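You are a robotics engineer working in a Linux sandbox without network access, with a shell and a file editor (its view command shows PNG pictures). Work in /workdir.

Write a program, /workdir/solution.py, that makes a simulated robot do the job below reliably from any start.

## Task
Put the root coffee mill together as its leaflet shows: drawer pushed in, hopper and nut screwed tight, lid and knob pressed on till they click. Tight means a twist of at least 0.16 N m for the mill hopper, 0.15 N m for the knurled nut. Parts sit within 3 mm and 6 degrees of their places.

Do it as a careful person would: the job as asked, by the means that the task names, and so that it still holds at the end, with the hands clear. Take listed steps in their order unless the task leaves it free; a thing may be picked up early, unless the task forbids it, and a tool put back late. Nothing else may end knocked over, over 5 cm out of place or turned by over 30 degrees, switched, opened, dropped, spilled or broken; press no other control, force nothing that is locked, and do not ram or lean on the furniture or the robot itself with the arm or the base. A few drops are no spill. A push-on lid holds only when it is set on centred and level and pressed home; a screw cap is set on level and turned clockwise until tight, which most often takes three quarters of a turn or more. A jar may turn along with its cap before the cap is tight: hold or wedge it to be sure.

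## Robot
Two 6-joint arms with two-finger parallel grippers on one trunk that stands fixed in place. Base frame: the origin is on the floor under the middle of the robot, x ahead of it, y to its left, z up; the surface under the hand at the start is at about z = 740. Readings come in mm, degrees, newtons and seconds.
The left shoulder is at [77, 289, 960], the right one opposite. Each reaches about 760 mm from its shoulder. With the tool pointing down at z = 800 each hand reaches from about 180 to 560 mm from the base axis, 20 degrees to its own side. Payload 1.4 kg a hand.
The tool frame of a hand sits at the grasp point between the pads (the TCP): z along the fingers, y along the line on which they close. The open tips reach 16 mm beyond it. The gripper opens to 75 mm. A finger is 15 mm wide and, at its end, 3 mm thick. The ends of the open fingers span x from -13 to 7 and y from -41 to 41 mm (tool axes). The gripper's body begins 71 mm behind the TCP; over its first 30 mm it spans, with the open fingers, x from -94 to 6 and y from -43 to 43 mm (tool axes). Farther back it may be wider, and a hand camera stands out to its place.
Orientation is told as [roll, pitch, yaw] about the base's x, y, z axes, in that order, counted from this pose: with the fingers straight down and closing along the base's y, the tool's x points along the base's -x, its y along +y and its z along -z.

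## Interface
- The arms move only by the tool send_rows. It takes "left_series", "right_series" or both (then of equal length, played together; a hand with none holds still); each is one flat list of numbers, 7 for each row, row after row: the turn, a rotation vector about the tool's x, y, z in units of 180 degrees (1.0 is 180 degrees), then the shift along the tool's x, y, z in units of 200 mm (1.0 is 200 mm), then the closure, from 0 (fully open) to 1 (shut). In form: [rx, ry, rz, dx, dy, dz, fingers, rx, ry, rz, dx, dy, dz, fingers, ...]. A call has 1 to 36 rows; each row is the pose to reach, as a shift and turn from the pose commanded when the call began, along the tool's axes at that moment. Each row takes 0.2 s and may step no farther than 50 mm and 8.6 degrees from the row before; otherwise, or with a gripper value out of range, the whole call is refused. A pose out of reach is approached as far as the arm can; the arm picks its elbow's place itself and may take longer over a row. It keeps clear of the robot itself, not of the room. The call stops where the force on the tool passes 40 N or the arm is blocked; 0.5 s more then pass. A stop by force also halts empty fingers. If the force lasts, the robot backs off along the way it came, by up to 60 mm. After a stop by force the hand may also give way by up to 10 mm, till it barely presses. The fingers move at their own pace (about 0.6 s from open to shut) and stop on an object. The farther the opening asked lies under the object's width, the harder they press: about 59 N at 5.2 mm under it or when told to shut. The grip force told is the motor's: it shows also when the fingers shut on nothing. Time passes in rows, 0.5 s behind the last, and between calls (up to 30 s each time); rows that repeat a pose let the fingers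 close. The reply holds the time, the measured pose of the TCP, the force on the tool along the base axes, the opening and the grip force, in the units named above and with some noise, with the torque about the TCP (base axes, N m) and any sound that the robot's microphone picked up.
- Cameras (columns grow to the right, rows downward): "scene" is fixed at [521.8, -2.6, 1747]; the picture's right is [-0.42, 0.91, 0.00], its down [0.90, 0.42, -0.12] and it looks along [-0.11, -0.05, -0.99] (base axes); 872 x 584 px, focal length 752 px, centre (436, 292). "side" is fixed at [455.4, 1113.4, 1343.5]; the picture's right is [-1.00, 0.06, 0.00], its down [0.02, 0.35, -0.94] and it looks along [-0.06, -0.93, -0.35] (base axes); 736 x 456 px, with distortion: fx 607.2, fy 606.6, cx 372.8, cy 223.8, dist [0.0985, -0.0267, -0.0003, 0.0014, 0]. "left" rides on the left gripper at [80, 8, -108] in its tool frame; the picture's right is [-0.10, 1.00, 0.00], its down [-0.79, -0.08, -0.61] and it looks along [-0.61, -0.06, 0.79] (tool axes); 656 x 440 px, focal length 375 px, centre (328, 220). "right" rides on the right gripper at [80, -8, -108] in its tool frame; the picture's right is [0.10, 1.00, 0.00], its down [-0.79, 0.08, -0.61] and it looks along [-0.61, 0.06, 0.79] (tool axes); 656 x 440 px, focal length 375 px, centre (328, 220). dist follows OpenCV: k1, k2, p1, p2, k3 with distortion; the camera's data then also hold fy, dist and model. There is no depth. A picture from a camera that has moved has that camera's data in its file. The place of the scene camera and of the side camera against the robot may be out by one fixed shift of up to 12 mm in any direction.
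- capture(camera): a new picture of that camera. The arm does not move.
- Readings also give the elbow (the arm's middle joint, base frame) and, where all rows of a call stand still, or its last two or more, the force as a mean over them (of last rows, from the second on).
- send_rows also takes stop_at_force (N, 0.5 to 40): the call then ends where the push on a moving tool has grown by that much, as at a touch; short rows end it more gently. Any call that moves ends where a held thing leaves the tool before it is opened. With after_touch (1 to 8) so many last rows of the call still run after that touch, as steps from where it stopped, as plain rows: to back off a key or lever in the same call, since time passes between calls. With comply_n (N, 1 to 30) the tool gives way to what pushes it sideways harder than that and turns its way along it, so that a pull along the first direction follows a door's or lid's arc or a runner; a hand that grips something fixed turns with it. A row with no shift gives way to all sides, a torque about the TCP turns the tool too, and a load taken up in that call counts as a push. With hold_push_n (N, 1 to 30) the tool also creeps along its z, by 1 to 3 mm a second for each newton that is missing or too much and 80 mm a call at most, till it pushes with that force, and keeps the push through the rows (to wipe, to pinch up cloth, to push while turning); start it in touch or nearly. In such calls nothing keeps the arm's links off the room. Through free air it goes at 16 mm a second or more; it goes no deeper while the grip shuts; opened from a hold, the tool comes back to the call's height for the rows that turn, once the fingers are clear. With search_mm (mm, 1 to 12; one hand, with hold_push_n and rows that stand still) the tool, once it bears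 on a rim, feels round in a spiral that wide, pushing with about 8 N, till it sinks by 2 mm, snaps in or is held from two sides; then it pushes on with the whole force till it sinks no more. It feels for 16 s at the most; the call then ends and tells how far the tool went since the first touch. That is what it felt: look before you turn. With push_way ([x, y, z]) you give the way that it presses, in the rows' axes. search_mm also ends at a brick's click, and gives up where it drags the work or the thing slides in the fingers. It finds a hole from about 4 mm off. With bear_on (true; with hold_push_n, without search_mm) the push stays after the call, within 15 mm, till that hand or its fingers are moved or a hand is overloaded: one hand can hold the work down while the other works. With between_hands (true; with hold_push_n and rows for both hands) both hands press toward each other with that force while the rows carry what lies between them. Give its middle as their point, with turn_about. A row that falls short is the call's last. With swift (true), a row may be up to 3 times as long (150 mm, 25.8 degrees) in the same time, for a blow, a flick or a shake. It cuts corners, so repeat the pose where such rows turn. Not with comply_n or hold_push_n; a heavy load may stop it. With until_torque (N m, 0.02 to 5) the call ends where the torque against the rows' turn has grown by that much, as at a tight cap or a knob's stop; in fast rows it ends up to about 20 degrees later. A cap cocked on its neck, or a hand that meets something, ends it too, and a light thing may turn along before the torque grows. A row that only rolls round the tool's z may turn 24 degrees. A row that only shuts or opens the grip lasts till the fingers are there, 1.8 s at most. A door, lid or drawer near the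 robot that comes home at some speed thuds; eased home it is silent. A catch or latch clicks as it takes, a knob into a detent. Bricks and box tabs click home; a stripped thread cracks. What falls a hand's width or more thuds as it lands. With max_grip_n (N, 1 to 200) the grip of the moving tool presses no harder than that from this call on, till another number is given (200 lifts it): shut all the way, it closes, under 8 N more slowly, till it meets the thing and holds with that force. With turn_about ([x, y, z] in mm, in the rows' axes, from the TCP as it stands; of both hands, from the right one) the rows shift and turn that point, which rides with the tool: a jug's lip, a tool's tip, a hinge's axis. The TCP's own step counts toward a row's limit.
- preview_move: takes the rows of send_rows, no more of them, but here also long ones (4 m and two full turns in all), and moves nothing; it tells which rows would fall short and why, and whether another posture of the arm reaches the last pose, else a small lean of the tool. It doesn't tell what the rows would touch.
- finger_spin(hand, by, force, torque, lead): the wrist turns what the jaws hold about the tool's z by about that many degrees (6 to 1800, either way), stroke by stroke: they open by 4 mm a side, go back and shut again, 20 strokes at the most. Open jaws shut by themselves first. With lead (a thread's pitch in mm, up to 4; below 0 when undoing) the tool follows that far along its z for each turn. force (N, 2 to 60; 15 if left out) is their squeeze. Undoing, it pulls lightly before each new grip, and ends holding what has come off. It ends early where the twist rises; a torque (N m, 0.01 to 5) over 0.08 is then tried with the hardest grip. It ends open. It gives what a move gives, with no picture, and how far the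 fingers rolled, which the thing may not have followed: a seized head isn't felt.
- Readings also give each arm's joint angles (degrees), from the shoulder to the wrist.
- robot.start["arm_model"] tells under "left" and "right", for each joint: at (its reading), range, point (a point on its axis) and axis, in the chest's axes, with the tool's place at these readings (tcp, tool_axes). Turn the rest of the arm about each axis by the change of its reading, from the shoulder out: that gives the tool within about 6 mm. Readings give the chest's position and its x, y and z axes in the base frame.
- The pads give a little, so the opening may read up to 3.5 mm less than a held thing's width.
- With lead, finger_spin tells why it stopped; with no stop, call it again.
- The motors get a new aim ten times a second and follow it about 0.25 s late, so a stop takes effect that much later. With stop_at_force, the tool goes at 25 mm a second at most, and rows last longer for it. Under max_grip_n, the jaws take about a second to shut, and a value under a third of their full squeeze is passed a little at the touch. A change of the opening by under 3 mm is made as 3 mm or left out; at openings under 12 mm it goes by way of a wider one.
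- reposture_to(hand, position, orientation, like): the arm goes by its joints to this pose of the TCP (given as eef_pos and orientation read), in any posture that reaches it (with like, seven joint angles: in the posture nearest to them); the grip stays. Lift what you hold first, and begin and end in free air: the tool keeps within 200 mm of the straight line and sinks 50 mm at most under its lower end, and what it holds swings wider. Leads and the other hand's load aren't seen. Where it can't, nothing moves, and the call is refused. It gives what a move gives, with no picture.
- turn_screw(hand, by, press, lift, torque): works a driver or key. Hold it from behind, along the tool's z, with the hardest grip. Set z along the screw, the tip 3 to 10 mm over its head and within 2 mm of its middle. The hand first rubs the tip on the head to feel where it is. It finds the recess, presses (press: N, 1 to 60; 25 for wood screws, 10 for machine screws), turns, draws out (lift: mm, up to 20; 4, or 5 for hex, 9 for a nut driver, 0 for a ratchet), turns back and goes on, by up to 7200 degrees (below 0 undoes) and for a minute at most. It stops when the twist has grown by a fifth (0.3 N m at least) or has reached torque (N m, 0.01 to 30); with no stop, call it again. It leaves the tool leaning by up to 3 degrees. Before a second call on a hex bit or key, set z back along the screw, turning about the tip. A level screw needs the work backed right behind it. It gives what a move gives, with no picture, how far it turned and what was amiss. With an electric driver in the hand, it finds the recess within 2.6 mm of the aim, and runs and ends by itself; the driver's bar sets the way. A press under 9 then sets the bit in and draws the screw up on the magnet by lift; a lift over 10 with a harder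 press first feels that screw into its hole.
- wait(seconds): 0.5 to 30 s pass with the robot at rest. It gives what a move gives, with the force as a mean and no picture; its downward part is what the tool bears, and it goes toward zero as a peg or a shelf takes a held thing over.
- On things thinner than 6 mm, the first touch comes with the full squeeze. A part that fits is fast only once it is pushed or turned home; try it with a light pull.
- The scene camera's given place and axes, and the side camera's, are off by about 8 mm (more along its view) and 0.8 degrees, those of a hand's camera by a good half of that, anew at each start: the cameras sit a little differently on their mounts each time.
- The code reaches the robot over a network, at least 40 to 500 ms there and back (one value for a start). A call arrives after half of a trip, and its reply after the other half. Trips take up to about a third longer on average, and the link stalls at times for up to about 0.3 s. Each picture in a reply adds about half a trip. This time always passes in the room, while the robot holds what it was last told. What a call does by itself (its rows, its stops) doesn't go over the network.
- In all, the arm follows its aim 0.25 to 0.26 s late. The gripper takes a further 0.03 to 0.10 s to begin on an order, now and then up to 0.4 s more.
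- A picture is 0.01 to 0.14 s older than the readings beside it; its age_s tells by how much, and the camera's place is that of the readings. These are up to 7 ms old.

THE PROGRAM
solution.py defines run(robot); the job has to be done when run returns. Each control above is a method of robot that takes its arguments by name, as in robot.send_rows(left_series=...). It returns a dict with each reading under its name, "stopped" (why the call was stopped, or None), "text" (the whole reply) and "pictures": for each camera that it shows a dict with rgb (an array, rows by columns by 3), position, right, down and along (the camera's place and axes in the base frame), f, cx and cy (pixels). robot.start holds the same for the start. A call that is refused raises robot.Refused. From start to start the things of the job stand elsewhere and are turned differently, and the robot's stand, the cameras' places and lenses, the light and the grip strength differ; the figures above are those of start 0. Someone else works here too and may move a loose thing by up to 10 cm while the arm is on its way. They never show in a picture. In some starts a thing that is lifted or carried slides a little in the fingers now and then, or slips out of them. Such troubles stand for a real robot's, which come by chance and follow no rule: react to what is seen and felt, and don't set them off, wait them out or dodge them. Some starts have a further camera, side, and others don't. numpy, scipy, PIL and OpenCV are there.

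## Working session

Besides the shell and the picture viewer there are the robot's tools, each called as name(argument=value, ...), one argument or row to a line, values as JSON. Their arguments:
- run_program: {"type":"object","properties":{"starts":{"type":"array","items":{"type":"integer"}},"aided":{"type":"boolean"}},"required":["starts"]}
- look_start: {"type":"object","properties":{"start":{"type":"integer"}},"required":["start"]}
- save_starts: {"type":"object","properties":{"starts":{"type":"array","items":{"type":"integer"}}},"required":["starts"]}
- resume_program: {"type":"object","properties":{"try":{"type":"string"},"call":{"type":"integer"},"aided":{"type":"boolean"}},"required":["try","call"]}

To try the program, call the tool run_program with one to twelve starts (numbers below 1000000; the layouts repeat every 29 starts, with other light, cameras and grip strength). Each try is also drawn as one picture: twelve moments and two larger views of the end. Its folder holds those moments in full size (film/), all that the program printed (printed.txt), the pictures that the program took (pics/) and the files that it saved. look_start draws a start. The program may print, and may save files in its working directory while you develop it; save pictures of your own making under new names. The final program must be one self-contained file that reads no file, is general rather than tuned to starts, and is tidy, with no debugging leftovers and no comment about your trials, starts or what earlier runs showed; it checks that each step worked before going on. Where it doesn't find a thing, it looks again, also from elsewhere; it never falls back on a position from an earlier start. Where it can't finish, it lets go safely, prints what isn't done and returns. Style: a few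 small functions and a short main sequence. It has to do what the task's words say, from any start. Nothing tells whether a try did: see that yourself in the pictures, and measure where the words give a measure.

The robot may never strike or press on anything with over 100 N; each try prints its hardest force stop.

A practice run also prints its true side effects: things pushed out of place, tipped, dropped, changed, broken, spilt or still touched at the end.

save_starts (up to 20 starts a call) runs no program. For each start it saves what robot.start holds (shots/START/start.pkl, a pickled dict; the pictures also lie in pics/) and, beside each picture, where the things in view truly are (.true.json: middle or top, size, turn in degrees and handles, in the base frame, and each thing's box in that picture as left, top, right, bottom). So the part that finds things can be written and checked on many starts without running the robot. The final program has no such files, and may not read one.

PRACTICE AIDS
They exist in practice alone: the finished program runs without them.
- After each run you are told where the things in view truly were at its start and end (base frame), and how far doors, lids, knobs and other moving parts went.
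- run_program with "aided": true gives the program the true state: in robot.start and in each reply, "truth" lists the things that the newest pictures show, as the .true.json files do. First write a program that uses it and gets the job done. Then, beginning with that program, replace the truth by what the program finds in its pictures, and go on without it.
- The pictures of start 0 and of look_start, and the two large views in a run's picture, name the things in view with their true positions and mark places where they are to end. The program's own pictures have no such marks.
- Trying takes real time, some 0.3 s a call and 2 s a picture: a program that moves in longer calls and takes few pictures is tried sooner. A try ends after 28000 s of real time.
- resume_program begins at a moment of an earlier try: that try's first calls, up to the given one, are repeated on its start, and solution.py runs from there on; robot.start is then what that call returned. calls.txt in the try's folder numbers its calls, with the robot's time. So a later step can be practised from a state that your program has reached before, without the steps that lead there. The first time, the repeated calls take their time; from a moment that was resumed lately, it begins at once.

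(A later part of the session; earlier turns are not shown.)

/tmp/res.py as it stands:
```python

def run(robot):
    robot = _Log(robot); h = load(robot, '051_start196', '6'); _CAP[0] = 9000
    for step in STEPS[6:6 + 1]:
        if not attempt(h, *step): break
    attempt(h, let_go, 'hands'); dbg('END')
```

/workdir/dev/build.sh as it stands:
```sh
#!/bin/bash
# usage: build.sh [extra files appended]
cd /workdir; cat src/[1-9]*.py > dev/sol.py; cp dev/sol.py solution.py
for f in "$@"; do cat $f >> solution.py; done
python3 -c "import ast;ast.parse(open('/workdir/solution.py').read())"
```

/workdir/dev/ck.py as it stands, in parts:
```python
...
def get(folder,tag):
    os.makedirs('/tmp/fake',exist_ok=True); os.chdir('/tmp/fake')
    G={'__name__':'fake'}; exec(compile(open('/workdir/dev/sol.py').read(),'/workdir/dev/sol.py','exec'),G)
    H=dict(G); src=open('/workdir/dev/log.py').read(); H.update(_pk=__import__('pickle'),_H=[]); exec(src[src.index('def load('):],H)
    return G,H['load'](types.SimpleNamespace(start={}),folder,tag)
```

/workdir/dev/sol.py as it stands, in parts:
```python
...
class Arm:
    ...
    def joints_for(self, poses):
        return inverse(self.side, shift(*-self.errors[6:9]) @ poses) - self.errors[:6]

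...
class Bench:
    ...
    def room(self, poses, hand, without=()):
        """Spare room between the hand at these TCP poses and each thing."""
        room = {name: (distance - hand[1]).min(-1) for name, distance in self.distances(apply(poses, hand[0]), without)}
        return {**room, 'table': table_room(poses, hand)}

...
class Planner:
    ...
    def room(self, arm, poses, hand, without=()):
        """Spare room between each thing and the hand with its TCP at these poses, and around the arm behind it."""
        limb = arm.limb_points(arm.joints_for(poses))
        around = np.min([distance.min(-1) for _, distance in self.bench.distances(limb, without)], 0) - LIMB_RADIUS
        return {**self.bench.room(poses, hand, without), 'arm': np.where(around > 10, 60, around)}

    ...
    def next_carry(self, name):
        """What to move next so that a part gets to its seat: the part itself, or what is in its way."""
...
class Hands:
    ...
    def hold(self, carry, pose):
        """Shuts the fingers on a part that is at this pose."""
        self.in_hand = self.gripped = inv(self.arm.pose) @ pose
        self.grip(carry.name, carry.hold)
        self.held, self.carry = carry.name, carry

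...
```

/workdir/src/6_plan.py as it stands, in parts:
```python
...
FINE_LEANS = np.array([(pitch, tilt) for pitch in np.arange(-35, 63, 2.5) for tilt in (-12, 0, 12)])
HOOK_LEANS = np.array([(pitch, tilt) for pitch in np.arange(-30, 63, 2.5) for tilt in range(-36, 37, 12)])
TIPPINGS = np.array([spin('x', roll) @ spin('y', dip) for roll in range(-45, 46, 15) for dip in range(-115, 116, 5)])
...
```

```bash
cd /workdir; cat src/8_job.py
```

```text
# ---------------------------------------------------------------- the steps of the job

# Heights over the table at which a part can catch on its way down, and last the one at which it rests.
LEDGES = {'spindle': (80, 64.2), 'burr': (88, 82), 'hopper': (86.5,), 'lid': (167.7, 163, 154.9, 148.8, 126.5),
          'spacer': (167.7, 159.6, 153.5, 142.7), 'crank': (167.7, 159.6, 152.8), 'nut': (167,), 'knob': (178.5, 164.5)}
# Where to try next when it has caught: along and across the line of sight, and turned.
SEEKING = [(0, 0, 0), (0, 0, 0), (1, 0, 5), (-1, 0, -5), (0, 1, 0), (0, -1, 0), (2, 0, 10), (-2, 0, -10),
           (1, 1, 5), (-1, -1, -5), (1, -1, 0), (-1, 1, 0)]
SPINDLE_TOP = [Round('steel', (80, 89.3), (6, 6), 't')] + SHAPES['spindle'][3:]
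SNUG, TIGHT = 0.2, 0.26    # N m beyond the wrist's own friction
SQUEEZE = {'hopper': 20, 'nut': 200}


def at_height(pose, height):
    return shift(z=TABLE + height - pose[2, 3]) @ pose


def fetch(hands, name):
    """Takes a part and brings it before its seat, having set aside what is in the way."""
    for _ in range(12):
        hands.clear_doubts(name)
        carry = hands.planner.next_carry(name)
        hands.use(carry.arm)
        if not (hands.inspect(carry.name) and hands.descend(carry)):
            continue
        if not carry.hold.opening:
            hands.drag(carry)
            continue
        hands.take(carry)
        if carry.fits:
            return hands.carry_to(shift_by(hands.planner.seats(name)[1]) @ carry.goal)
        hands.put_down(carry.goal)
    raise Trouble(f'the way for the {name} could not be cleared')


def sink(hands, aim, ledges):
    """Lowers the held part past ledge after ledge, leaning on it where it catches. Gives its height in the end."""
    for ledge in ledges:
        passed = ledge + 4 if ledge == ledges[-1] else ledge - 2.5
        height = (hands.arm.pose @ hands.in_hand)[2, 3] - TABLE
        if height > passed or ledge == ledges[-1]:
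            hands.arm.move(at_height(aim, ledge - 5), hands.in_hand, speed=2.5, free=False)
            height = hands.locate()[2, 3]
        if height > passed:
            hands.arm.lean(-6 * UP, hands.in_hand)
            height = hands.locate()[2, 3]
        if height > passed:
            break
    return height


def lower(hands, name):
    """Lets the held part down onto its seat; where it catches, lifts it and tries a little aside."""
    arm, ledges, beyond = hands.arm, np.array(LEDGES[name]), 0.0

    def goal():
        return upright(*hands.bench.home(name)[:3, 3], yaw_of(hands.carry.goal))

    if name == 'knob':
        hands.see_fitted('crank')
    height = hands.locate()[2, 3]
    for level in (OVER_SPINDLE - 3, ledges[0] + 12):
        if height > level + 2 and level > ledges[0] + 10:
            hands.line_up(at_height(goal(), level), (2.5, 5, 2))
    for along, across, turn in SEEKING:
        ledges = ledges[min((ledges > height + 2.5).sum(), len(ledges) - 1):]
        outside = ledges[0] == LEDGES[name][0]
        sight = goal()[:3, 3] - (arm.pose @ arm.mount)[:3, 3]
        step, turn = (1.7, 0) if outside else (0.9, turn * (name == 'crank'))
        aside = apply(spin('z', bearing(sight)), [(step * along - beyond, step * across, 0)])[0]
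        aim = shift_by(aside) @ goal() @ spin('z', turn)
        hands.line_up(at_height(aim, ledges[0] + 7), (0.9, 4, 1.2), free=outside)
        height = sink(hands, aim, ledges)
        if height < min(ledges[-1] + 4, ledges[-2:].mean() if len(ledges) > 1 else np.inf):
            return
        if abs(height - LEDGES[name][0]) < 2.5:
            beyond = np.clip(0.7 * (height - ledges[0]) * norm(sight[:2]) / max(-sight[2], 50), -1.5, 1.5)
        arm.move(at_height(aim, ARRIVAL[name] if name == 'knob' else height + 7), hands.in_hand, speed=4)
        if name == 'knob':
            hands.see_fitted('crank')
            height = ARRIVAL[name]
    raise Trouble(f'the {name} does not go on')


def leave(hands, name):
    """Lets a part go on the mill and lifts the hand off it."""
    if hands.held:
        pose = hands.bench.fitted[name] = hands.release()
        if name != 'drawer':
            pose[:2, 3] = hands.bench.home(name)[:2, 3]
    hands.arm.lift(35)


def check(hands, name):
    """Looks whether a part is home, from up to three places. A click counts unless the pictures gainsay it."""
    bench, home, seen = hands.bench, hands.bench.home(name), False
    target = home[:3, 3] + corners_of(SHAPES[name])[:, 2].max() * UP + (name == 'drawer') * 33 * home[:3, 0]
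    for side in (None, 0, 40):
        if hands.see_fitted(name, None if side is None else hands.look_at(target, 160, [name], side)):
            seen, pose = True, bench.fitted[name]
            miss = abs(pose[2, 3] - home[2, 3]) - 1.5 if name in hands.clicked else norm(pose[:3, 3] - home[:3, 3])
            if miss < (2 if side is None else 2.5) and tilt_of(pose) < (12 if name == 'crank' else 5):
                if name != 'crank':
                    bench.fitted[name] = upright(*home[:3, 3], yaw_of(home if name == 'drawer' else pose))
                return
    if not seen and name in hands.clicked:
        return
    if not seen and hands.seek(name):
        del bench.fitted[name]
    hands.clicked.discard(name)
    raise Trouble(f'the {name} is not home')


def reach(hands, name, tool, hold):
    """Brings the open hand around a part on the mill; tool is the TCP pose from its base, in the room's axes."""
    arm, fitted = hands.arm, hands.bench.fitted
    arm.set_gap(hold.opening)
    hands.travel(shift_by(fitted[name][:3, 3] + 25 * UP) @ tool)
    hands.see_fitted(name)
    arm.move(shift_by(fitted[name][:3, 3]) @ tool)
    hands.see_fitted(name)
    arm.settle(shift_by(fitted[name][:3, 3]) @ tool, (2, 2.5, 2))


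def bring(hands, name):
    """Has a part in hand on its seat: fetches it, or takes hold again where an earlier go left it."""
    bench = hands.bench
    if name in bench.fitted:
        carry = hands.planner.regrip(name)
        hands.use(carry.arm)
        reach(hands, name, spin('z', yaw_of(carry.goal)) @ carry.tool, carry.hold)
        hands.hold(carry, upright(*bench.fitted[name][:3, 3], yaw_of(carry.goal)))
        del bench.fitted[name]
    else:
        fetch(hands, name)
    lower(hands, name)


def set_on(hands, name):
    bring(hands, name)
    leave(hands, name)
    check(hands, name)


def read_square(hands, name):
    """Finds how the spindle's square is turned, from three sides."""
    pose, scores = hands.bench.fitted[name], 0
    hands.use(hands.planner.nearest_arm(pose[:3, 3]))
    options = pose @ yaws(90, 5)
    for side in (-45, 0, 45):
        view = hands.look_at(pose[:3, 3] + 93 * UP, 130, [name], side)
        fits = [fit(view, SPINDLE_TOP, option, spread(0.7, 0.7, 0.7, 0.05, 0.05, 1)) for option in options]
        scores += np.array([(found.support - 0.2) * found.count for found in fits])
    hands.bench.fitted[name] = options[np.argmax(2 * scores + np.roll(scores, 1) + np.roll(scores, -1))]


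def set_crank(hands, name):
    if name not in hands.bench.fitted:
        read_square(hands, 'spindle')
    set_on(hands, name)


def press(hands, name):
    """Presses the held part down and eases off, harder each time; gives up where it yields without a click."""
    arm, clicks = hands.arm, hands.arm.clicks
    arm.relax()
    rest, place, newton, eased = arm.command, arm.pose @ hands.in_hand, arm.preload(-UP, hands.in_hand), 0
    for force in (4, 8, 14, 20, 25, 30, 35, 40, 45):
        forces, eased = np.interp(range(1, 29), (0, 17, 19, 28), (eased, force, force, min(force, 8))), min(force, 8)
        if arm.play(rest + np.outer(forces, newton)):
            return
        if arm.clicks > clicks or norm(difference(arm.pose @ hands.in_hand, place)[:3]) > 11:
            break
    arm.play(np.linspace(arm.command, rest, 5)[1:])


def press_on(hands, name):
    """Sets a part on and presses it till it clicks."""
    if name not in hands.clicked:
        clicks = hands.arm.clicks
        bring(hands, name)
        if hands.arm.clicks == clicks:
            press(hands, name)
        if hands.arm.clicks == clicks:
            raise Trouble(f'the {name} does not click')
        hands.clicked.add(name)
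        leave(hands, name)
    if name == 'knob':
        hands.see_crank()
    check(hands, name)


def enter(hands, goal):
    """Brings the drawer's back end into the mill; where it strikes the front, slides it to and fro there."""
    mill = hands.bench.mill
    goal = inv(mill) @ goal
    for up in (0.5, 0.5, 2.5, -1.5):
        hands.line_up(mill @ shift(52, 0, up) @ goal, (1.2, 1.5, 0.8))
        for across in (0, 3.5, -3.5, 7, -7):
            hands.arm.move(mill @ shift(36, across, up) @ goal, hands.in_hand, speed=3, free=False)
            if (hands.locate() - goal)[0, 3] < 41:
                return
    raise Trouble('the drawer does not go in')


def push_home(hands, name):
    """Pushes the drawer with the fingertips; where it jams, lets go and pushes again."""
    bench, home, out = hands.bench, hands.bench.home(name), hands.bench.mill[:3, 0]
    (arm, tool), left = hands.planner.drawer_push(), (bench.fitted[name] - home)[:3, 3] @ out
    hands.use(arm)
    arm.set_gap(30)
    hands.travel(shift_by((left + 16) * out) @ tool)
    for _ in range(4):
        hands.see_mill(arm.look(), unsure=[name])
        arm.settle(shift_by((left + 12) * out) @ tool, (3, 3, 3))
        arm.move(shift_by(-2 * out) @ tool, speed=4, free=False)
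        rest = arm.command
        arm.play(np.linspace(rest, rest + arm.preload(-7 * out, FINGERTIP), 7)[1:])
        miss = ((arm.pose - tool) @ FINGERTIP)[:3, 3]
        left = max(miss @ out, 0) + max(miss[2] - 5, 0)
        arm.play(np.linspace(arm.command, rest, 5)[1:])
        arm.move(shift_by((left + 22) * out) @ tool)
        bench.fitted[name] = shift_by(left * out) @ home
        if left < 3:
            return


def slide_in(hands, name):
    """Slides the drawer in as far as the grip allows, then pushes it home."""
    front = apply(hands.bench.mill, [(52, 0, 35)])[0]
    if name in hands.bench.fitted:
        hands.see_fitted(name, hands.look_at(front, 170, [name]))
    else:
        fetch(hands, name)
        enter(hands, hands.carry.goal)
        hands.arm.move(shift(z=-1.5) @ hands.carry.goal, hands.in_hand, speed=5, free=False)
        hands.locate()
        leave(hands, name)
    push_home(hands, name)
    hands.travel(hands.planner.viewpoint(hands.arm, front, 170, [name]))
    check(hands, name)


def turning(hands, angle, step):
    """Commands that turn the hand about the spindle, bearing lightly down."""
    arm = hands.arm
    turns = hands.bench.about_axis(np.linspace(0, angle, int(abs(angle) / step) + 2)[1:])
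    path = arm.joints_for(turns @ arm.pose)
    return path + sag(path) + arm.preload(-4 * UP)


def twist(hands, angle):
    """Turns what the fingers hold; tells whether its resistance ended the stroke."""
    aims = turning(hands, angle, 5)
    return bool(hands.arm.play([*aims, aims[-1] - hands.arm.preload(-4 * UP)], until_torque=SNUG))


def pull_tight(hands, angle, friction):
    """Turns on in small steps; tells whether the twist got high enough, three times in a row or once by far."""
    arm, twists, tight = hands.arm, [0, 0], False
    for aim in turning(hands, angle, 3):
        stopped = arm.play([aim])
        twists.append(arm.twist - friction)
        tight = max(np.mean(twists[-3:]), twists[-1] - 0.08) > TIGHT
        if stopped or tight:
            break
    arm.relax()
    return tight


def tighten(hands, name, stroke):
    """Screws a cap down stroke by stroke, and pulls it tight once it resists."""
    arm, hold, bench, home = stroke.arm, HOLDS[name][0], hands.bench, hands.bench.home(name)
    snug, frictions = False, [0.12]
    hands.use(arm)
    reach(hands, name, spin('z', yaw_of(home)) @ stroke.tool, hold)
    for _ in range(int(4500 / stroke.angle)):
        hands.grip(name, hold, SQUEEZE[name])
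        above = bench.fitted[name][2, 3] - home[2, 3]
        tight = snug and pull_tight(hands, -stroke.angle, np.median(frictions))
        snug = not snug and twist(hands, -stroke.angle) and above < 2.5
        if above > 2.5 and not arm.cut_short:
            frictions.append(arm.twist)
        arm.set_gap(hold.opening)
        if tight and above < 1.8:
            return leave(hands, name)
        if bench.guard:
            bench.guard.settle(stroke.stop, (5, 4, 4))
        grip = shift(z=max(above - 1.5, -0.5)) @ home @ stroke.tool
        arm.move(grip, speed=30)
        if not hands.see_fitted(name):
            raise Trouble(f'the {name} is not seen')
        arm.settle(grip, (2.5, 2.3, 3))
    raise Trouble(f'the {name} does not screw down')


def start_thread(hands, name):
    """Sets a cap on and gives it its first part of a turn."""
    if name not in hands.bench.fitted:
        bring(hands, name)
        twist(hands, -FIRST_STROKE)
        leave(hands, name)


def screw_hopper(hands, name):
    start_thread(hands, name)
    tighten(hands, name, hands.planner.stroke(name))
    check(hands, name)


def screw_nut(hands, name):
    """The spindle turns along with the nut, so the other hand stops the crank meanwhile."""
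    start_thread(hands, name)
    hands.see_crank()
    stroke = hands.planner.crank_stop()
    guard, stop = stroke.arm.other, stroke.stop
    hands.use(guard)
    guard.set_gap(0)
    hands.travel(shift(z=30) @ stop)
    hands.see_mill(guard.look(), unsure=[name])
    guard.move(stop)
    hands.see_mill(guard.look(), unsure=[name])
    guard.settle(stop, (3, 3, 3))
    hands.bench.guard = guard
    tighten(hands, name, stroke)
    check(hands, name)
    hands.withdraw()


def turn_crank(hands, direction):
    """Turns the crank by the tight nut to a direction, counted from the leaflet's."""
    hold = HOLDS['nut'][0]
    for _ in range(10):
        angle = wrap(direction - hands.see_crank())
        if abs(angle) < 3:
            return
        stroke = hands.planner.stroke('nut')
        angle = np.clip(angle, -stroke.angle, stroke.angle)
        hands.use(stroke.arm)
        reach(hands, 'nut', spin('z', yaw_of(hands.bench.mill) - (stroke.angle + angle) / 2) @ stroke.tool, hold)
        hands.grip('nut', hold, SQUEEZE['nut'])
        twist(hands, angle)
        hands.arm.set_gap(hold.opening)
        leave(hands, 'nut')
    raise Trouble('the crank does not turn to its place')


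def press_knob(hands, name):
    if name not in hands.bench.fitted:
        hands.clear_doubts(name)
        turn_crank(hands, hands.planner.handy_crank_direction())
    press_on(hands, name)


def aim_crank(hands, name):
    turn_crank(hands, 0)


STEPS = [(slide_in, 'drawer'), (set_on, 'spindle'), (set_on, 'burr'), (screw_hopper, 'hopper'), (press_on, 'lid'),
         (set_on, 'spacer'), (set_crank, 'crank'), (screw_nut, 'nut'), (press_knob, 'knob'), (aim_crank, 'crank')]


def attempt(hands, step, name):
    """Does a step; after a trouble, or a fit or plan with no result, it recovers and tries again. True if done."""
    troubles = Counter()
    while sum(troubles.values()) < 14 and max(troubles.values(), default=0) < 5:
        try:
            if troubles:
                hands.recover()
            step(hands, name)
            return True
        except (Trouble, hands.robot.Refused, ValueError, LookupError) as trouble:
            print(f'Trouble with the {name}: {trouble}')
            troubles[str(trouble)] += 1
            hands.arm.mishaps.append(hands.arm.pose)
    return False


def let_go(hands, _):
    hands.recover()


def run(robot):
    try:
        hands = Hands(robot)
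    except (Trouble, robot.Refused) as trouble:
        print('Nothing is done:', trouble)
        return
    left = list(STEPS)
    while left and attempt(hands, *left[0]):
        del left[0]
    if left:
        attempt(hands, let_go, 'hands')
    print('Not done: ' + ', '.join(dict.fromkeys(name for _, name in left)) if left else 'The mill is put together.')
```

```bash
cd /workdir; cp /tmp/src_056b/6_plan.py src/6_plan.py; sed -i 's/for tilt in range(-36, 37, 12)\])/for tilt in range(-36, 37, 6)])/' src/6_plan.py; grep -n HOOK_LEANS src/6_plan.py; diff /tmp/src_056b/2_shapes.py src/2_shapes.py; grep "STEP\|CARRY\|TROUBLE\|EXAM\|INSPECT" runs/056_start237/dbg.txt | cut -c1-220; echo; grep "STEP\|CARRY\|TROUBLE\|EXAM\|INSPECT" runs/056_start239/dbg.txt | cut -c1-220
```

```text
8:HOOK_LEANS = np.array([(pitch, tilt) for pitch in np.arange(-30, 63, 2.5) for tilt in range(-36, 37, 6)])
271:        every = np.vstack(twins(name, 4) @ hold.tools(HOOK_LEANS)[:, None])
211c211,212
<     groups = ([*finger, *load], 1.0), (np.vstack([palm, *body]), 4.0), (stalk, 10.0), (camera, 25.0)
---
>     backs = [point for point in finger if point[0] == 6 and point[2] < -25]
>     groups = ([*finger, *load], 1.0), (np.vstack([backs, palm, *body]), 4.0), (stalk, 10.0), (camera, 25.0)
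[16] t=68 STEP slide_in drawer
[16] CARRY lid right pitch 5 5 cost 3.5 tip 10 ('aside', array([ 363.1, -147.7]), 0)
[31] CARRY drawer left pitch 30 30 cost 3.2 tip 10 SEAT
[74] t=251 STEP set_on spindle
[74] CARRY nut right pitch 20 20 cost 12.3 tip 4 ('aside', array([435.1, -27.7]), 0)
[90] TROUBLE the right arm did not arrive: stopped in row 7 (right hand): the held thing left the tool; the commanded pose is now the measured one
[103]    EXAM nut True [ 585.9 -116.5  755. ] -> [ 586.6 -115.1  748.5] tilt 0
[103] CARRY nut right pitch 18 18 cost 13.2 tip 4 ('aside', array([411.1, -99.7]), 0)
[117] TROUBLE the right hand is held up
[122] CARRY nut right pitch 20 20 cost 16.1 tip 4 ('aside', array([411.1, -99.7]), 0)
[136] TROUBLE the right hand is held up
[141] CARRY nut right pitch 18 18 cost 18.4 tip 4 ('aside', array([411.1, -99.7]), 0)
[162] TROUBLE the right arm did not arrive: stopped in row 5 (right hand): the held thing left the tool; the commanded pose is now the measured one
[175]    EXAM nut True [ 590.  -125.2  753.6] -> [ 584.8 -122.7  749.3] tilt 143
[175] CARRY spindle right pitch 23 23 cost 0.9 tip 55 SEAT
[205] t=710 STEP set_on burr
[205] CARRY burr right pitch 23 23 cost 2.0 tip 7 SEAT
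[236] t=786 STEP screw_hopper hopper
[236] CARRY hopper right pitch 53 53 cost 5.5 tip 22 SEAT
[330] t=1077 STEP press_on lid
[330] CARRY lid right pitch 23 23 cost 1.0 tip 10 SEAT
[370] t=1189 STEP set_on spacer
[370] CARRY spacer right pitch 23 23 cost 1.1 tip 2 SEAT
[401] t=1268 STEP set_crank crank
[407] CARRY crank right pitch 23 23 cost 2.0 tip 1 SEAT
[440] t=1375 STEP screw_nut nut
[440] TROUBLE there is no way to take the nut
[452]    EXAM nut True [ 587.1 -119.7  752.4] -> [ 583.8 -122.2  749.5] tilt 142
[452] TROUBLE there is no way to take the nut
[457] TROUBLE there is no way to take the nut
[461] TROUBLE there is no way to take the nut
[465] TROUBLE there is no way to take the nut
[465] t=1451 STEP let_go hands

[17] t=67 STEP slide_in drawer
[17] CARRY drawer right pitch 30 30 cost 3.5 tip 10 SEAT
[19]    INSPECT drawer False
[28]    EXAM drawer True [ 435.3 -111.9  757.8] -> [ 435.5 -110.8  757.8] tilt 0
[28] CARRY drawer right pitch 30 30 cost 3.4 tip 10 SEAT
[69] t=224 STEP set_on spindle
[69] CARRY spindle right pitch 30 30 cost 2.0 tip 55 SEAT
[101] t=328 STEP set_on burr
[101] CARRY burr right pitch 38 38 cost 3.8 tip 7 SEAT
[138] t=417 STEP screw_hopper hopper
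[138] CARRY hopper right pitch 53 53 cost 6.3 tip 22 SEAT
[241] t=731 STEP press_on lid
[241] CARRY lid right pitch 38 38 cost 2.6 tip 10 SEAT
[281] t=846 STEP set_on spacer
[281] CARRY spacer right pitch 45 45 cost 83.9 tip 6 ('aside', array([ 646.1, -160.9]), 0)
[288] TROUBLE a pose is out of reach of the right arm
[293] TROUBLE there is no way to take the spacer
[297] TROUBLE there is no way to take the spacer
[301] TROUBLE there is no way to take the spacer
[305] TROUBLE there is no way to take the spacer
[309] TROUBLE there is no way to take the spacer
[309] t=933 STEP let_go hands
```

```bash
cd /workdir; cat src/2_shapes.py; cat dev/log.py | head -150
```

```text
# ---------------------------------------------------------------- shapes of the things

@dataclass
class Box:
    colour: str
    x: tuple
    y: tuple
    z: tuple

    def corners(self):
        return np.array([(x, y, z) for x in self.x for y in self.y for z in self.z], float)

    def hides(self, points, rays):
        low, high = np.array([self.x, self.y, self.z]).T
        a, b = (low + 0.12 - points) / rays, (high - 0.12 - points) / rays
        return np.maximum(np.minimum(a, b).max(1), 0) < np.minimum(np.maximum(a, b).min(1), 1)

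    def holds(self, points):
        low, high = np.array([self.x, self.y, self.z]).T
        return ((points > low) & (points < high)).all(1)

    def distance(self, points):
        low, high = np.array([self.x, self.y, self.z]).T
        return signed_distance(np.maximum(low - points, points - high))

    def edges(self, eye):
        corners = self.corners()
        return [line(corners[i], corners[i | bit]) for bit in (1, 2, 4) for i in range(8) if not i & bit]


@dataclass
class Round:
    """A cylinder, tube or cone about z. rims names its sharp circles: b(ottom), t(op), h(ole), u(nderside's hole)."""
    colour: str
    z: tuple
    radius: tuple
    rims: str = ''
    hole: float = 0.0
    x: float = 0.0

    def corners(self):
        return np.vstack([circle(r, z, self.x, 24)[:, :3] for r, z in zip(self.radius, self.z)])

    def hides(self, points, rays):
        flat, along = points[:, :2] - (self.x, 0), rays[:, :2]
        a, b = ((z - points[:, 2]) / rays[:, 2] for z in (self.z[0] + 0.12, self.z[1] - 0.12))
        enter, leave = np.maximum(np.minimum(a, b), 0), np.minimum(np.maximum(a, b), 1)
        nearest = np.clip(-(flat * along).sum(1) / (along ** 2).sum(1), enter, np.maximum(enter, leave))
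        hit, widest = False, 0
        for t in (nearest, enter, leave):
            radius = norm(flat + along * t[:, None], axis=1)
            hit |= radius < np.interp(points[:, 2] + t * rays[:, 2], self.z, self.radius) - 0.2
            widest = np.maximum(widest, radius)
        return (enter < leave) & hit & (widest > self.hole + 0.12)

    def distance(self, points):
        x, y, z = points.T
        return signed_distance(np.c_[np.hypot(x - self.x, y) - max(self.radius),
                                     np.maximum(self.z[0] - z, z - self.z[1])])

    def edges(self, eye):
        (z0, z1), (r0, r1) = self.z, self.radius
        rims = {'b': (r0, z0), 't': (r1, z1), 'h': (self.hole, z1), 'u': (self.hole, z0)}
        found = [circle(*rims[rim], self.x) for rim in self.rims]
        cosine = (r0 + (r1 - r0) * (eye[2] - z0) / (z1 - z0)) / np.hypot(eye[0] - self.x, eye[1])
        for sign in (-1, 1) if abs(cosine) < 1 else ():
            angle = np.arctan2(eye[1], eye[0] - self.x) + sign * np.arccos(cosine)
            ends = [(self.x + r * np.cos(angle), r * np.sin(angle), z) for r, z in zip(self.radius, self.z)]
            found.append(line(*ends))
        return found


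@dataclass
class Placed:
    """A whole shape as one solid of a larger shape."""
    shape: list
    pose: np.ndarray

    def hides(self, points, rays):
        return hidden(points, (points + rays)[0], [(self.shape, self.pose)])

    def edges(self, eye):
        edges = outline(self.shape, apply(inv(self.pose), [eye])[0])
        return [np.c_[apply(self.pose, edges[:, :3]), edges[:, 3:] @ self.pose[:3, :3].T]]


def signed_distance(beyond):
    return norm(np.maximum(beyond, 0), axis=1) + np.minimum(beyond.max(1), 0)


def corners_of(shape):
    return np.vstack([solid.corners() for solid in shape])


def middle_of(shape):
    corners = corners_of(shape)
    return (corners.min(0) + corners.max(0)) / 2


def resting(shape, place, turns):
    """Poses of a shape that rests on the table with its middle over a place, turned like these poses."""
    poses = shift_by(-turns[..., :3, 3]) @ turns @ shift_by(-middle_of(shape))
    return shift(*place[:2], TABLE - apply(poses, corners_of(shape))[..., 2].min(-1)) @ poses


def line(a, b, step=1.5):
    """Points along a line, each with its direction."""
    a, b = np.array(a, float), np.array(b, float)
    count = max(2, int(norm(b - a) / step))
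    points = a + np.outer((np.arange(count) + 0.5) / count, b - a)
    return np.c_[points, np.tile((b - a) / norm(b - a), (count, 1))]


def circle(radius, z, x=0.0, count=None):
    angle = np.linspace(0, 2 * np.pi, count or int(4.5 * radius + 8), endpoint=False)
    cos, sin = np.cos(angle), np.sin(angle)
    return np.c_[x + radius * cos, radius * sin, z + 0 * cos, -sin, cos, 0 * cos]


def lathe(colour, profile):
    """A smooth body from (z, radius) pairs."""
    return [Round(colour, (z0, z1), (r0, r1)) for (z0, r0), (z1, r1) in zip(profile, profile[1:])]


def hidden(points, eye, things):
    """Which points the (shape, pose) pairs hide from the eye."""
    result = np.zeros(len(points), bool)
    for shape, pose in things:
        local = apply(inv(pose), points)
        rays = apply(inv(pose), [eye]) - local + 1e-7
        for solid in shape:
            result |= solid.hides(local, rays)
    return result


def outline(shape, eye):
    """Edge points of a shape with their directions; seams between flush boxes are left out."""
    boxes = [solid for solid in shape if isinstance(solid, Box)]
    found = [edge for solid in shape if not isinstance(solid, Box) for edge in solid.edges(eye)]
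    if boxes:
        edges = np.vstack([edge for box in boxes for edge in box.edges(eye)])
        a, b = np.roll(edges[:, 3:], 1, 1) * 0.05, np.roll(edges[:, 3:], 2, 1) * 0.05
        filled = sum(np.any([box.holds(edges[:, :3] + step) for box in boxes], 0).astype(int)
                     for step in (a + b, a - b, b - a, -a - b))
        found.append(edges[filled % 2 == 1])
    return np.vstack(found)


BODY = [Box('wood', (-53.9, 53.9), (-53.9, 53.9), (0, 7.6)), Box('wood', (-44, 44), (-26, 26), (7.6, 11.2)),
        Box('wood', (-44, 44), (-44, -26), (7.6, 70.4)), Box('wood', (-44, 44), (26, 44), (7.6, 70.4)),
        Box('wood', (-44, -34), (-26, 26), (11.2, 45.2)), Box('wood', (-44, 44), (-26, 26), (45.2, 70.4)),
        Box('wood', (44, 44.2), (-25.3, 25.3), (52, 63.7)), Box('wood', (-50, 50), (-50, 50), (70.4, 80)),
        Round('steel', (80, 87.9), (23.05, 23.05), 'th', 19.2)]
LUGS = [Box('iron', (-11, 11), (-75, -53), (0, 2)), Box('iron', (-11, 11), (53, 75), (0, 2))]
BLOCK = [Box('wood', (-28, 28), (-28, 28), (0, 16.7))]
LEAFLET, LEAFLET_LEAN = [Box('paper', (-150, 0), (-210, 210), (-7, 300))], shift(z=6) @ spin('y', -30)
TRUNK = [Box('dark', (-410, 410), (-100, 140), (0, 153)), *(Round('dark', (153, 280), (58, 58), x=x) for x in (-300, 300))]
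TRUNK_POSE = upright(60, 0, yaw=90)
PARKED_ARMS = [Box('dark', y, (-170, 60), (150, 560)) for y in ((-720, -230), (230, 720))]
PIN = 65.5    # from the spindle to the crank's pin
TEETH = 18    # of the burr
SHAPES = {
    'drawer': [Box('wood', (-49, 25.2), (-25, -21.5), (0, 30)), Box('wood', (-49, 25.2), (21.5, 25), (0, 30)),
               Box('wood', (-49, -45.2), (-21.5, 21.5), (0, 30)), Box('wood', (-45.2, 25.2), (-21.5, 21.5), (0, 3.5)),
               Box('wood', (25.2, 31.7), (-29, 29), (0, 35.6)), Round('gold', (13, 23), (6.5, 6.5), x=42)],
    'spindle': [Round('steel', (0, 16.4), (4, 4), 'b'), Round('steel', (16.4, 34), (12.3, 7.3), 'bt'),
                Round('steel', (34, 89.3), (6, 6), 'bt'), Box('steel', (-3.6, 3.6), (-3.6, 3.6), (89.3, 95.4)),
                Round('steel', (96.2, 102.3), (2.9, 2.9), 'b'), Round('steel', (102.3, 103.5), (2.9, 2), 't')],
    'burr': [Round('iron', (0, 15.6), (18.7, 18.7), 'bthu', 14.9)],
    'hopper': [Round('red', (0, 20), (29, 29), 'bu', 23.3), Round('red', (20, 50), (29, 29), 'th', 26)],
    'lid': [Round('iron', (0, 4.7), (25.6, 25.6), 'bu', 22), Round('iron', (4.7, 8.7), (29, 29), 'btu', 6.3),
            Round('iron', (8.7, 17.7), (13, 13), 'bth', 6.3)],
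    'spacer': [Round('steel', (0, 9), (11.1, 11.1), 'bthu', 7.1)],
    'crank': [Box('iron', (-10, -3.85), (-10, 10), (0, 7.8)), Box('iron', (3.85, 10), (-10, 10), (0, 7.8)),
              Box('iron', (-3.85, 3.85), (-10, -3.85), (0, 7.8)), Box('iron', (-3.85, 3.85), (3.85, 10), (0, 7.8)),
              Box('iron', (10, 74), (-6.2, 6.2), (0.9, 6.9)), Round('steel', (6.9, 22), (3, 3), 'b', x=PIN),
              Round('steel', (22, 25.5), (3, 2), 't', x=PIN)],
    'nut': [Round('gold', (0, 10.8), (12.4, 12.4), 'btu', 3.3), Round('gold', (10.8, 13), (8.9, 7.8), 'b'),
            *lathe('gold', [(13, 7.8), (15.5, 5.6), (17, 1.5)])],
    'knob': [Round('red', (0, 6), (8.9, 10.7), 'bu', 3.3),
             *lathe('red', [(6, 10.7), (12, 12.5), (17, 12.85), (21, 12.3), (24, 11.7), (27, 9.5), (29.2, 3)])],
}

# One finger as the hand camera sees it, in tool axes, y counted from its pad.
FINGER = np.array([(-46, 2, -30), (-7.9, -0.3, 13.1), (4.6, 0.3, 16.2), (6, 2.6, 15.3), (5.9, 7.5, -11.8),
                   (6.2, 23.2, -50.3), (6.2, 24, -70), (6.2, 0, -70), (-60, 0, -45)])
RAIL = np.array([(x, y, z) for x in (7, -10) for y in (-70, 70) for z in (-56, -90)])
SHUT_HAND = [Box('dark', (-20, 7), (-7, 7), (-5, 16)), Box('dark', (-47, 7), (-16, 16), (-30, -5)),
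             Box('dark', (-94, 7), (-25, 25), (-55, -30)), Box('dark', (-94, 7), (-47, 47), (-260, -55)),
             Box('dark', (7, 108), (-25, 25), (-140, -95))]
# Points within the forearm and within the motor that stands out before the wrist, and the room that they need.
FOREARM_POINTS, MOTOR_POINTS, LIMB_RADIUS = [(x, 0, 40) for x in range(90, 250, 30)], [(50, 0, 6), (75, 0, 6)], 38
MOUNT = {side: shift(79.85, 7.95 * sign, -108.2) @ spin('z', 90 + 5.6 * sign) @ spin('x', -37.72)
         for side, sign in (('left', 1), ('right', -1))}


def fingers(gap):
    return [(FINGER + (0, gap / 2, 0)) * (1, sign, 1) for sign in (-1, 1)]


def hand_points(gap, mount, load=()):
    """Points on the hand and on its load in tool axes, and the room that each needs."""
    levels = np.array([-15, -7, 2, 12, 22, 32, 42, 52])
    front, thick = np.interp(levels, (-15, 30, 52), (-9, -47, -92)), np.interp(levels, (-15, 12, 52), (3.5, 7.5, 24))
    finger = [(x, sign * (gap / 2 + y), -z) for z, far, outer in zip(levels, front, thick) for sign in (-1, 1)
              for x in np.linspace(6, far, int(3 - far / 14)) for y in (0, outer)]
    palm = [(x, y, -71) for x in np.linspace(-94, 6, 7) for y in np.linspace(-45, 45, 7)]
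    body = [circle(radius, z, -44, 12)[:, :3] for radius, z in ((45, -100), (35, -140), (50, -190), (50, -240))]
    stalk, camera = [(x, 0, -118) for x in range(0, 80, 10)], apply(mount, [(0, 0, -12)])
    backs = [point for point in finger if point[0] == 6 and point[2] < -25]
    groups = ([*finger, *load], 1.0), (np.vstack([backs, palm, *body]), 4.0), (stalk, 10.0), (camera, 25.0)
    return np.vstack([group for group, _ in groups]), np.concatenate([[room] * len(group) for group, room in groups])


import pickle as _pk, time as _time, os as _os, sys as _sys
np.set_printoptions(precision=1, suppress=True, linewidth=170)
_CAP = [3800]; _DBG = open('dbg.txt', 'w'); _ROBOT = []; _H = []
def dbg(*a):
    print(f'[{_ROBOT[0].n}]', *a, file=_DBG, flush=True)
class _Log:
    def __init__(s, robot):
        s._r = robot; s.start = robot.start; s.Refused = robot.Refused; s.n = 0; s.t = 0; s.wall = {}; s.t0 = _time.time()
        s._f = open('log.pkl', 'wb'); s._put('start', {}, robot.start); _ROBOT.append(s)
    def _put(s, name, kw, out):
        o = dict(out); s.last = out
        o['pictures'] = {c: {k: (v if k != 'rgb' else cv2.imencode('.jpg', np.ascontiguousarray(v[..., ::-1]), [cv2.IMWRITE_JPEG_QUALITY, 96, cv2.IMWRITE_JPEG_SAMPLING_FACTOR, cv2.IMWRITE_JPEG_SAMPLING_FACTOR_444])[1].tobytes()) for k, v in p.items()} for c, p in out.get('pictures', {}).items()}
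        _pk.dump((name, kw, o), s._f); s._f.flush()
    def __getattr__(s, name):
        fn = getattr(s._r, name)
        def call(**kw):
            t0 = _time.time(); out = fn(**kw); s.wall[name] = s.wall.get(name, 0) + _time.time() - t0; s.n += 1; s._put(name, kw, out); s.t = out.get('t', s.t)
            if s.t > _CAP[0]: raise RuntimeError('time cap')
            extra = {k: str(v)[:110] for k, v in out.items() if k not in ('text', 't', 'pictures', 'truth') and not k.startswith(('left', 'right', 'chest', 'stopped in')) and v is not None}
            extra.pop('stops so far', 0)
            if name != 'capture' and 'out of reach' in out['text']: extra['reach'] = out['text'][out['text'].index('out of reach'):][40:170]
            if name != 'capture' and extra: dbg('EVENT', extra)
            return out
        return call
_QUIET = []; _fit = fit; _FITS = open('fits.pkl', 'wb')
def fit(view, shape, guess, doubt, others=()):
    f = _fit(view, shape, guess, doubt, others)
    if _QUIET: _QUIET.append((view, shape, guess, doubt, others, f)); return f
    return _note(view, shape, guess, doubt, others, f)
def _note(view, shape, guess, doubt, others, f):
    name = next((n for n, s in SHAPES.items() if s is shape), 'fingers' if isinstance(shape, np.ndarray) else 'mill' if shape[0] is BODY[0] else 'other')
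    px = [view.pixels(apply(p, e[:, :3])) if len(e) else np.zeros((0, 2)) for p in (guess, f.pose) for e in [edges_in_view(view, shape, p, others)]]
    _pk.dump(dict(n=_ROBOT[0].n, name=name, px=px, support=f.support, count=f.count, view=view.pose, guess=guess, pose=f.pose, doubt=doubt, certainty=f.certainty, others=[([(type(s).__name__, vars(s)) for s in sh if not isinstance(s, Placed)], p) for sh, p in others], placed=[(next(n for n in SHAPES if SHAPES[n] is s.shape), s.pose) for s in shape if isinstance(s, Placed)]), _FITS); _FITS.flush()
    if not _QUIET: dbg(f'  fit {name} s={f.support:.2f} n={f.count} d={difference(f.pose, guess)}')
    return f
_held = Hands.see_held
def _sh(self, view, *a):
    _QUIET.append(0); before = self.gripped
    try: return _held(self, view, *a)
    finally:
        Q = _QUIET[1:]; _QUIET.clear()
        slid = max(Q[1:] or Q, key=lambda q: q[-1].support)
        _note(*(Q[0] if self.gripped is before else slid))
        if self.gripped is not before or slid[-1].support > Q[0][-1].support + 0.03: dbg('  SLID' if self.gripped is not before else '  (wide)', f'{Q[0][-1].support:.2f} {slid[-1].support:.2f}', difference(slid[-1].pose, Q[0][2]))
Hands.see_held = _sh
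def _short(p): return 'None' if p is None else f'{p[:3,3]} {to_vector(inv(spin("z",yaw_of(p)))@p)[3:5]} yaw {yaw_of(p):.1f}'
def _wrap(owner, name, before=None, after=None):
    fn = owner[name] if isinstance(owner, dict) else getattr(owner, name)
    def traced(*a, **k):
        if before: before(*a, **k)
        r = fn(*a, **k)
        if after: after(r, *a, **k)
        return r
    traced.__name__ = name
    owner.__setitem__(name, traced) if isinstance(owner, dict) else setattr(owner, name, traced)
def _say(n): return lambda *a, **k: dbg(f't={_ROBOT[0].t:.0f}', n, *[x for x in a if isinstance(x, (str, int, float))])
for _n in ('descend', 'drag', 'take', 'put_down', 'survey', 'recover'): _wrap(Hands, _n, _say(_n))
for _n in ('lower', 'leave', 'check', 'reach'): _wrap(globals(), _n, _say(_n))
_lag = lambda a: a.command - a.rest
_wrap(Hands, 'locate', after=lambda p, h: dbg('   AT', _short(p), 'gap', h.arm.gap, 'lag', _lag(h.arm)))
_wrap(Hands, 'see_fitted', after=lambda p, h, name, *a, **k: dbg('   SEEN', name, _short(inv(h.bench.mill) @ h.bench.fitted[name] if p else None)))
_wrap(Hands, 'examine', after=lambda r, h, name, g: dbg('   EXAM', name, r, centre(name, g), '->', centre(name, h.bench.loose[name]), 'tilt', round(tilt_of(h.bench.loose[name]))))
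_wrap(Hands, 'inspect', after=lambda r, h, name: r or dbg('   INSPECT', name, r))
_wrap(Hands, 'survey', after=lambda r, h: dbg('   DOUBTFUL', h.bench.doubtful))
_wrap(Arm, 'lean', lambda *a: dbg('   LEAN'))
_wrap(globals(), 'read_square', after=lambda r, h, n: dbg('   SQUARE', wrap(yaw_of(inv(h.bench.mill) @ h.bench.fitted[n]), 90)))
_wrap(globals(), 'turn_crank', lambda h, d: dbg('turn_crank', d))
_wrap(Hands, 'see_crank', after=lambda r, h: dbg('   CRANK', round(r, 1)))
_wrap(Planner, 'next_carry', after=lambda c, *a: dbg('CARRY', c.name, c.arm.side, 'pitch', *(round(np.degrees(np.arctan2(-(p @ c.tool)[2, 0], -(p @ c.tool)[2, 2]))) for p in (a[0].bench.loose[c.name], c.goal)), 'cost', round(c.cost, 1), 'tip', round(c.hold.tip), *(('sweep', c.hold.aside) if c.hold.aside else ()), 'SEAT' if c.fits else ('aside', c.goal[:2, 3], round(tilt_of(c.goal)))))
_wrap(globals(), 'tighten', lambda h, n, s: dbg(f't={_ROBOT[0].t:.0f} tighten', s.arm.side, round(tilt_of(s.tool @ DOWN)), s.angle, round(s.cost, 1)))
def _tw(r, h, *a):
    a, g = h.arm, h.bench.guard
    dbg('   TWIST', r, 'T', 100 * np.array(a.reply[a.side + '_ft_torque']), 'F', a.reply[a.side + '_contact_force'], 'lag', _lag(a), 'gap', a.gap, *(('guard', _lag(g)) if g else ()))
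_wrap(globals(), 'twist', after=_tw)
_follow = Arm.follow
def _f(self, path, *a, **k):
    q0 = self.q; _follow(self, path, *a, **k)
    dbg('  follow', self.side[0], int(abs(path[-1] - q0).max()), 'miss', spin('z', -self.q[0])[:3, :3] @ difference(self.pose, self.pose_at(path[-1]))[:3], '' if k.get('free', a[1] if len(a) > 1 else True) else 'contact')
Arm.follow = _f
def _pl(r, arm, *a, **k):
    if _sys._getframe(2).f_code.co_name == 'press': dbg('   PRESS', _short(inv(_H[0].bench.mill) @ arm.pose @ _H[0].in_hand), 'F', arm.reply[arm.side + '_contact_force'])
    if _sys._getframe(2).f_code.co_name == 'pull_tight': dbg('   PULL', arm.twist, 'yaw', round(yaw_of(arm.pose), 1))
_wrap(Arm, 'play', after=_pl)
Trouble.__init__ = lambda s, *a: (Exception.__init__(s, *a), dbg('TROUBLE', *a))[0]
_wrap(globals(), 'attempt', lambda h, step, name: (_H.append(h), save(h, f'{([s[0].__name__ + s[1] for s in STEPS] + [step.__name__ + name]).index(step.__name__ + name)}'), dbg(f't={_ROBOT[0].t:.0f} STEP', step.__name__, name)))
_run = run
def run(robot):
    try: return _run(_Log(robot))
    finally: dbg(f't={_ROBOT[0].t:.0f} END cpu', round(_time.process_time()), 'wall', round(_time.time() - _ROBOT[0].t0))
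def save(h, tag):
    b = dict(vars(h.bench)); ov = b.pop('overview'); b['guard'] = None; c = h.carry
    d = dict(arms=[{k: v for k, v in vars(a).items() if k not in ('robot', 'reply', 'other')} for a in h.arms], bench=b, ov=(ov.rgb.astype(np.uint8), ov.focal, ov.centre, ov.pose),
             hands={k: v for k, v in vars(h).items() if k not in ('robot', 'arms', 'arm', 'bench', 'planner', 'carry')}, arm=h.arms.index(h.arm), n=_ROBOT[0].n,
             carry=c and dict(vars(c), arm=h.arms.index(c.arm), hold=vars(c.hold)))
    _pk.dump(d, open(f'ck_{tag}.pkl', 'wb'))
def load(robot, folder, tag):
    d = _pk.load(open(f'/workdir/runs/{folder}/ck_{tag}.pkl', 'rb')); h = Hands.__new__(Hands); vars(h).update(d['hands']); h.robot = robot; h.arms = []
    for s in d['arms']:
        a = Arm.__new__(Arm); vars(a).update(s); a.robot = robot; a.reply = robot.start; h.arms.append(a); vars(a).setdefault('caution', np.zeros(6))
    h.arms[0].other, h.arms[1].other = h.arms[::-1]; d['bench'].setdefault('trunk', TRUNK_POSE); d['bench'].setdefault('touched', set())
    h.bench = Bench.__new__(Bench); vars(h.bench).update(d['bench']); rgb, f, c, pose = d['ov']
    h.bench.overview = View(dict(rgb=rgb, f=f, cx=c[0] + .5, cy=c[1] + .5), pose); h.planner = Planner(h.bench, h.arms); h.arm = h.arms[d['arm']]
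    if tilt_of(h.bench.leaflet) > 32: h.bench.leaflet = find_leaflet(h.bench.overview, h.bench.mill)
    c = d['carry']; h.carry = c and Carry(**dict(c, arm=h.arms[c['arm']], hold=Hold(**c['hold']))); _H.append(h)
    return h
```

```bash
cd /workdir; pkill -f tdrag.py; dev/build.sh dev/log.py; cat dev/res.sh; cat dev/ck.py; cat > /tmp/tnc.py <<'E'
import sys,time; sys.path.insert(0,'/workdir/dev'); import ck, numpy as np
np.set_printoptions(precision=1,suppress=True,linewidth=200)
for spec in sys.argv[1:]:
    run,tag,name=spec.split(':')
    G,h=ck.get(run,tag); b=h.bench; P=h.planner
    for a in h.arms: a.mishaps=[]
    t=time.time()
    try: c=P.next_carry(name)
    except Exception as e: print(spec,'FAIL',e,round(time.time()-t)); continue
    pose=b.loose[c.name]; T=pose@c.tool; r=P.room(c.arm,T[None],G['hand_points'](c.hold.opening,c.arm.mount))
    print('==',spec,'->',c.name,(G['inv'](b.mill)@pose)[:2,3],'time %.0f'%(time.time()-t),'cost %.1f'%c.cost,c.hold)
    print('  ',c.arm.side,'goal',(G['inv'](b.mill)@c.goal)[:2,3],'q',c.arm.joints_for(T),'lean',np.degrees(np.arcsin([-T[2,0],T[2,1]])),{k:round(float(v[0]),1) for k,v in r.items() if v[0]<8},flush=True)
E
export OMP_NUM_THREADS=1; (timeout 280 python3 /tmp/tnc.py 056_start239:1:spindle 056_start239:5:spacer > /tmp/o1 2>&1 &) ; timeout 280 python3 /tmp/tnc.py 056_start237:1:spindle 056_start236:1:spindle 056_start266:1:spindle; sleep 5; cat /tmp/o1; ls runs | grep -E "start(7|36|65|94|123|152|181|210|239|5|34|63|92|121|150|179|208|237)$"
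```

```text
#!/bin/bash
# res.sh FOLDER TAG LAST : build a program that resumes from a checkpoint
cat > /tmp/res.py <<F

def run(robot):
    robot = _Log(robot); h = load(robot, '$1', '$2'); _CAP[0] = 9000
    for step in STEPS[$2:$3 + 1]:
        if not attempt(h, *step): break
    attempt(h, let_go, 'hands'); dbg('END')
F
cd /workdir; dev/build.sh dev/log.py /tmp/res.py
python3 -c "import pickle;print('call',pickle.load(open('/workdir/runs/$1/ck_$2.pkl','rb'))['n'])"
"""ck.get(folder, tag) -> G, hands from a checkpoint with the current sol.py"""
import os,types,sys,glob
def get(folder,tag):
    os.makedirs('/tmp/fake',exist_ok=True); os.chdir('/tmp/fake')
    G={'__name__':'fake'}; exec(compile(open('/workdir/dev/sol.py').read(),'/workdir/dev/sol.py','exec'),G)
    H=dict(G); src=open('/workdir/dev/log.py').read(); H.update(_pk=__import__('pickle'),_H=[]); exec(src[src.index('def load('):],H)
    return G,H['load'](types.SimpleNamespace(start={}),folder,tag)
== 056_start237:1:spindle -> nut [-42.1 -85.4] time 13 cost 12.3 Hold(tip=3.5, width=25, x=0.0, headings=(0,), fits=True, cost=0.0, aside=0.0)
   right goal [152.7 -28.3] q [ 22.6  71.2  42.1  40.6  -4.8 -24.7] lean [ 19.5 -12. ] {'nut': 5.7, 'mill': -0.3}
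== 056_start236:1:spindle -> spindle [-101.9  128.2] time 1 cost 4.3 Hold(tip=55, width=12, x=0.0, headings=(0,), fits=True, cost=0.0, aside=0.0)
   right goal [0. 0.] q [25.5 60.9 59.4 14.   7.5 -2.7] lean [45.  0.] {'spindle': 6.0}
== 056_start266:1:spindle -> nut [-41.  -86.3] time 13 cost 13.8 Hold(tip=3.5, width=25, x=0.0, headings=(0,), fits=True, cost=0.0, aside=0.0)
   right goal [101.8 -45.3] q [ 22.7  71.6  41.4  41.1  -4.7 -24.5] lean [ 19.5 -12. ] {'nut': 5.7, 'mill': -2.4}
== 056_start239:1:spindle -> spindle [-48.6 173. ] time 3 cost 2.0 Hold(tip=55, width=12, x=0.0, headings=(0,), fits=True, cost=0.0, aside=0.0)
   right goal [0. 0.] q [  4.5  28.7 111.3  14.1  -1.6   5.1] lean [30.  0.] {'spindle': 6.0}
== 056_start239:5:spacer -> spacer [-79.6 -72.1] time 7 cost 60.2 Hold(tip=5.5, width=0, x=0.0, headings=(0,), fits=True, cost=0.0, aside=0.0)
   right goal [-79.6 -22.1] q [ 8.1 81.9 33.1 26.5 28.1  7.2] lean [40.2 24. ] {'spacer': -5.3, 'mill': -6.0, 'leaflet': 6.5}
022_start5
023_start5
023_start7
031_start7
032_start7
033_start7
034_start7
035_start5
035_start7
037_start5
037_start7
038_start7
039_start7
040_start7
041_start7
045_start63
045_start7
046_start34
046_start63
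046_start7
047_start63
050_start150
050_start152
051_start179
051_start181
055_start208
055_start210
056_start237
056_start239
```

```bash
cd /workdir; for r in 055_start210 051_start181 050_start152 046_start7; do echo == $r; grep "CARRY spacer\|TROUBLE\|drag" runs/$r/dbg.txt | cut -c1-200; tail -2 runs/$r/printed.txt; done; cat /tmp/t239.py; ls runs/056_start239 runs/056_start239/film
```

```text
== 055_start210
[257] CARRY spacer right pitch 48 48 cost 58.2 tip 6 ('aside', array([ 672.5, -188.6]), 0)
[271] t=815 drag
[284] CARRY spacer right pitch 45 45 cost 16.0 tip 2 ('aside', array([ 469.1, -176.4]), 0)
[304] CARRY spacer right pitch 38 38 cost 2.5 tip 2 SEAT
The mill is put together.
== 051_start181
[299] CARRY spacer right pitch 48 48 cost 55.2 tip 6 ('aside', array([ 649.9, -185.1]), 0)
[312] t=859 drag
[325] CARRY spacer right pitch 48 48 cost 17.8 tip 2 ('aside', array([495.6, -28.7]), 0)
[348] CARRY spacer right pitch 38 38 cost 2.5 tip 2 SEAT
The mill is put together.
== 050_start152
[320] CARRY spacer right pitch 48 48 cost 58.0 tip 6 ('aside', array([ 668.5, -149.5]), 0)
[332] t=885 drag
[355] CARRY spacer right pitch 48 48 cost 17.9 tip 2 ('aside', array([ 443.4, -161.4]), 0)
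[369] TROUBLE the fingers missed the spacer
[381] CARRY spacer right pitch 45 45 cost 18.1 tip 2 ('aside', array([491.4,   6.6]), 0)
[399] CARRY spacer right pitch 38 38 cost 2.5 tip 2 SEAT
Trouble with the spacer: the fingers missed the spacer
The mill is put together.
== 046_start7
The mill is put together.
import sys,time; sys.path.insert(0,'/workdir/dev'); import ck, numpy as np
from copy import copy
np.set_printoptions(precision=1,suppress=True,linewidth=200)
for run,tag in (('056_start239',5),('056_start239',10),('056_start239',1),('055_start210',5),('051_start181',5)):
    G,h=ck.get(run,tag); b=h.bench; P=h.planner; name='spacer'; arm=h.arms[1]
    pose=b.loose[name]; hold=G['Hold'](5.5,0)
    print(run,tag,pose[:2,3],(G['inv'](b.mill)@pose)[:2,3],arm.errors,'caution',arm.caution, 'leaf',b.leaflet[:2,3],G['yaw_of'](b.leaflet))
    leans=np.array([(p,t) for p in np.arange(-60,75,2.5) for t in range(-72,73,6)])
    tools=hold.tools(leans); tw=G['twins'](name,4)
    every=np.vstack(tw@tools[:,None]); L=np.repeat(leans,len(tw),0)
    q=arm.joints_for(pose@every); low,high=arm.limits
    ok=(q[:,2]>18)&(np.delete(np.minimum(q-low,high-q),2,1).min(1)>0)
    every,L,q=every[ok],L[ok],q[ok]
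    rooms=[P.room(arm,pose@s,G['hand_points'](0,arm.mount),[name]) for s in np.array_split(every,30)]
    r={k:np.hstack([x[k] for x in rooms]) for k in rooms[0]}
    worst=np.min([v+(5 if k=='leaflet' else 0) for k,v in r.items()],0)
    for lo in (18,25,30,33,36,40):
        m=np.flatnonzero(q[:,2]>lo)
        if len(m):
            k=m[worst[m].argmax()]; print('  elbow>',lo,'lean',L[k],'q',q[k],{n:round(float(v[k]),1) for n,v in r.items() if v[k]<10})
runs/056_start239:
calls.txt
ck_0.pkl
ck_1.pkl
ck_10.pkl
ck_2.pkl
ck_3.pkl
ck_4.pkl
ck_5.pkl
dbg.txt
film
film.png
fits.pkl
log.pkl
pics
printed.txt
solution.py

runs/056_start239/film:
00_0s.png
01_49s.png
02_85s.png
03_138s.png
04_206s.png
05_296s.png
06_376s.png
07_534s.png
08_747s.png
09_898s.png
10_922s.png
11_945s.png
```

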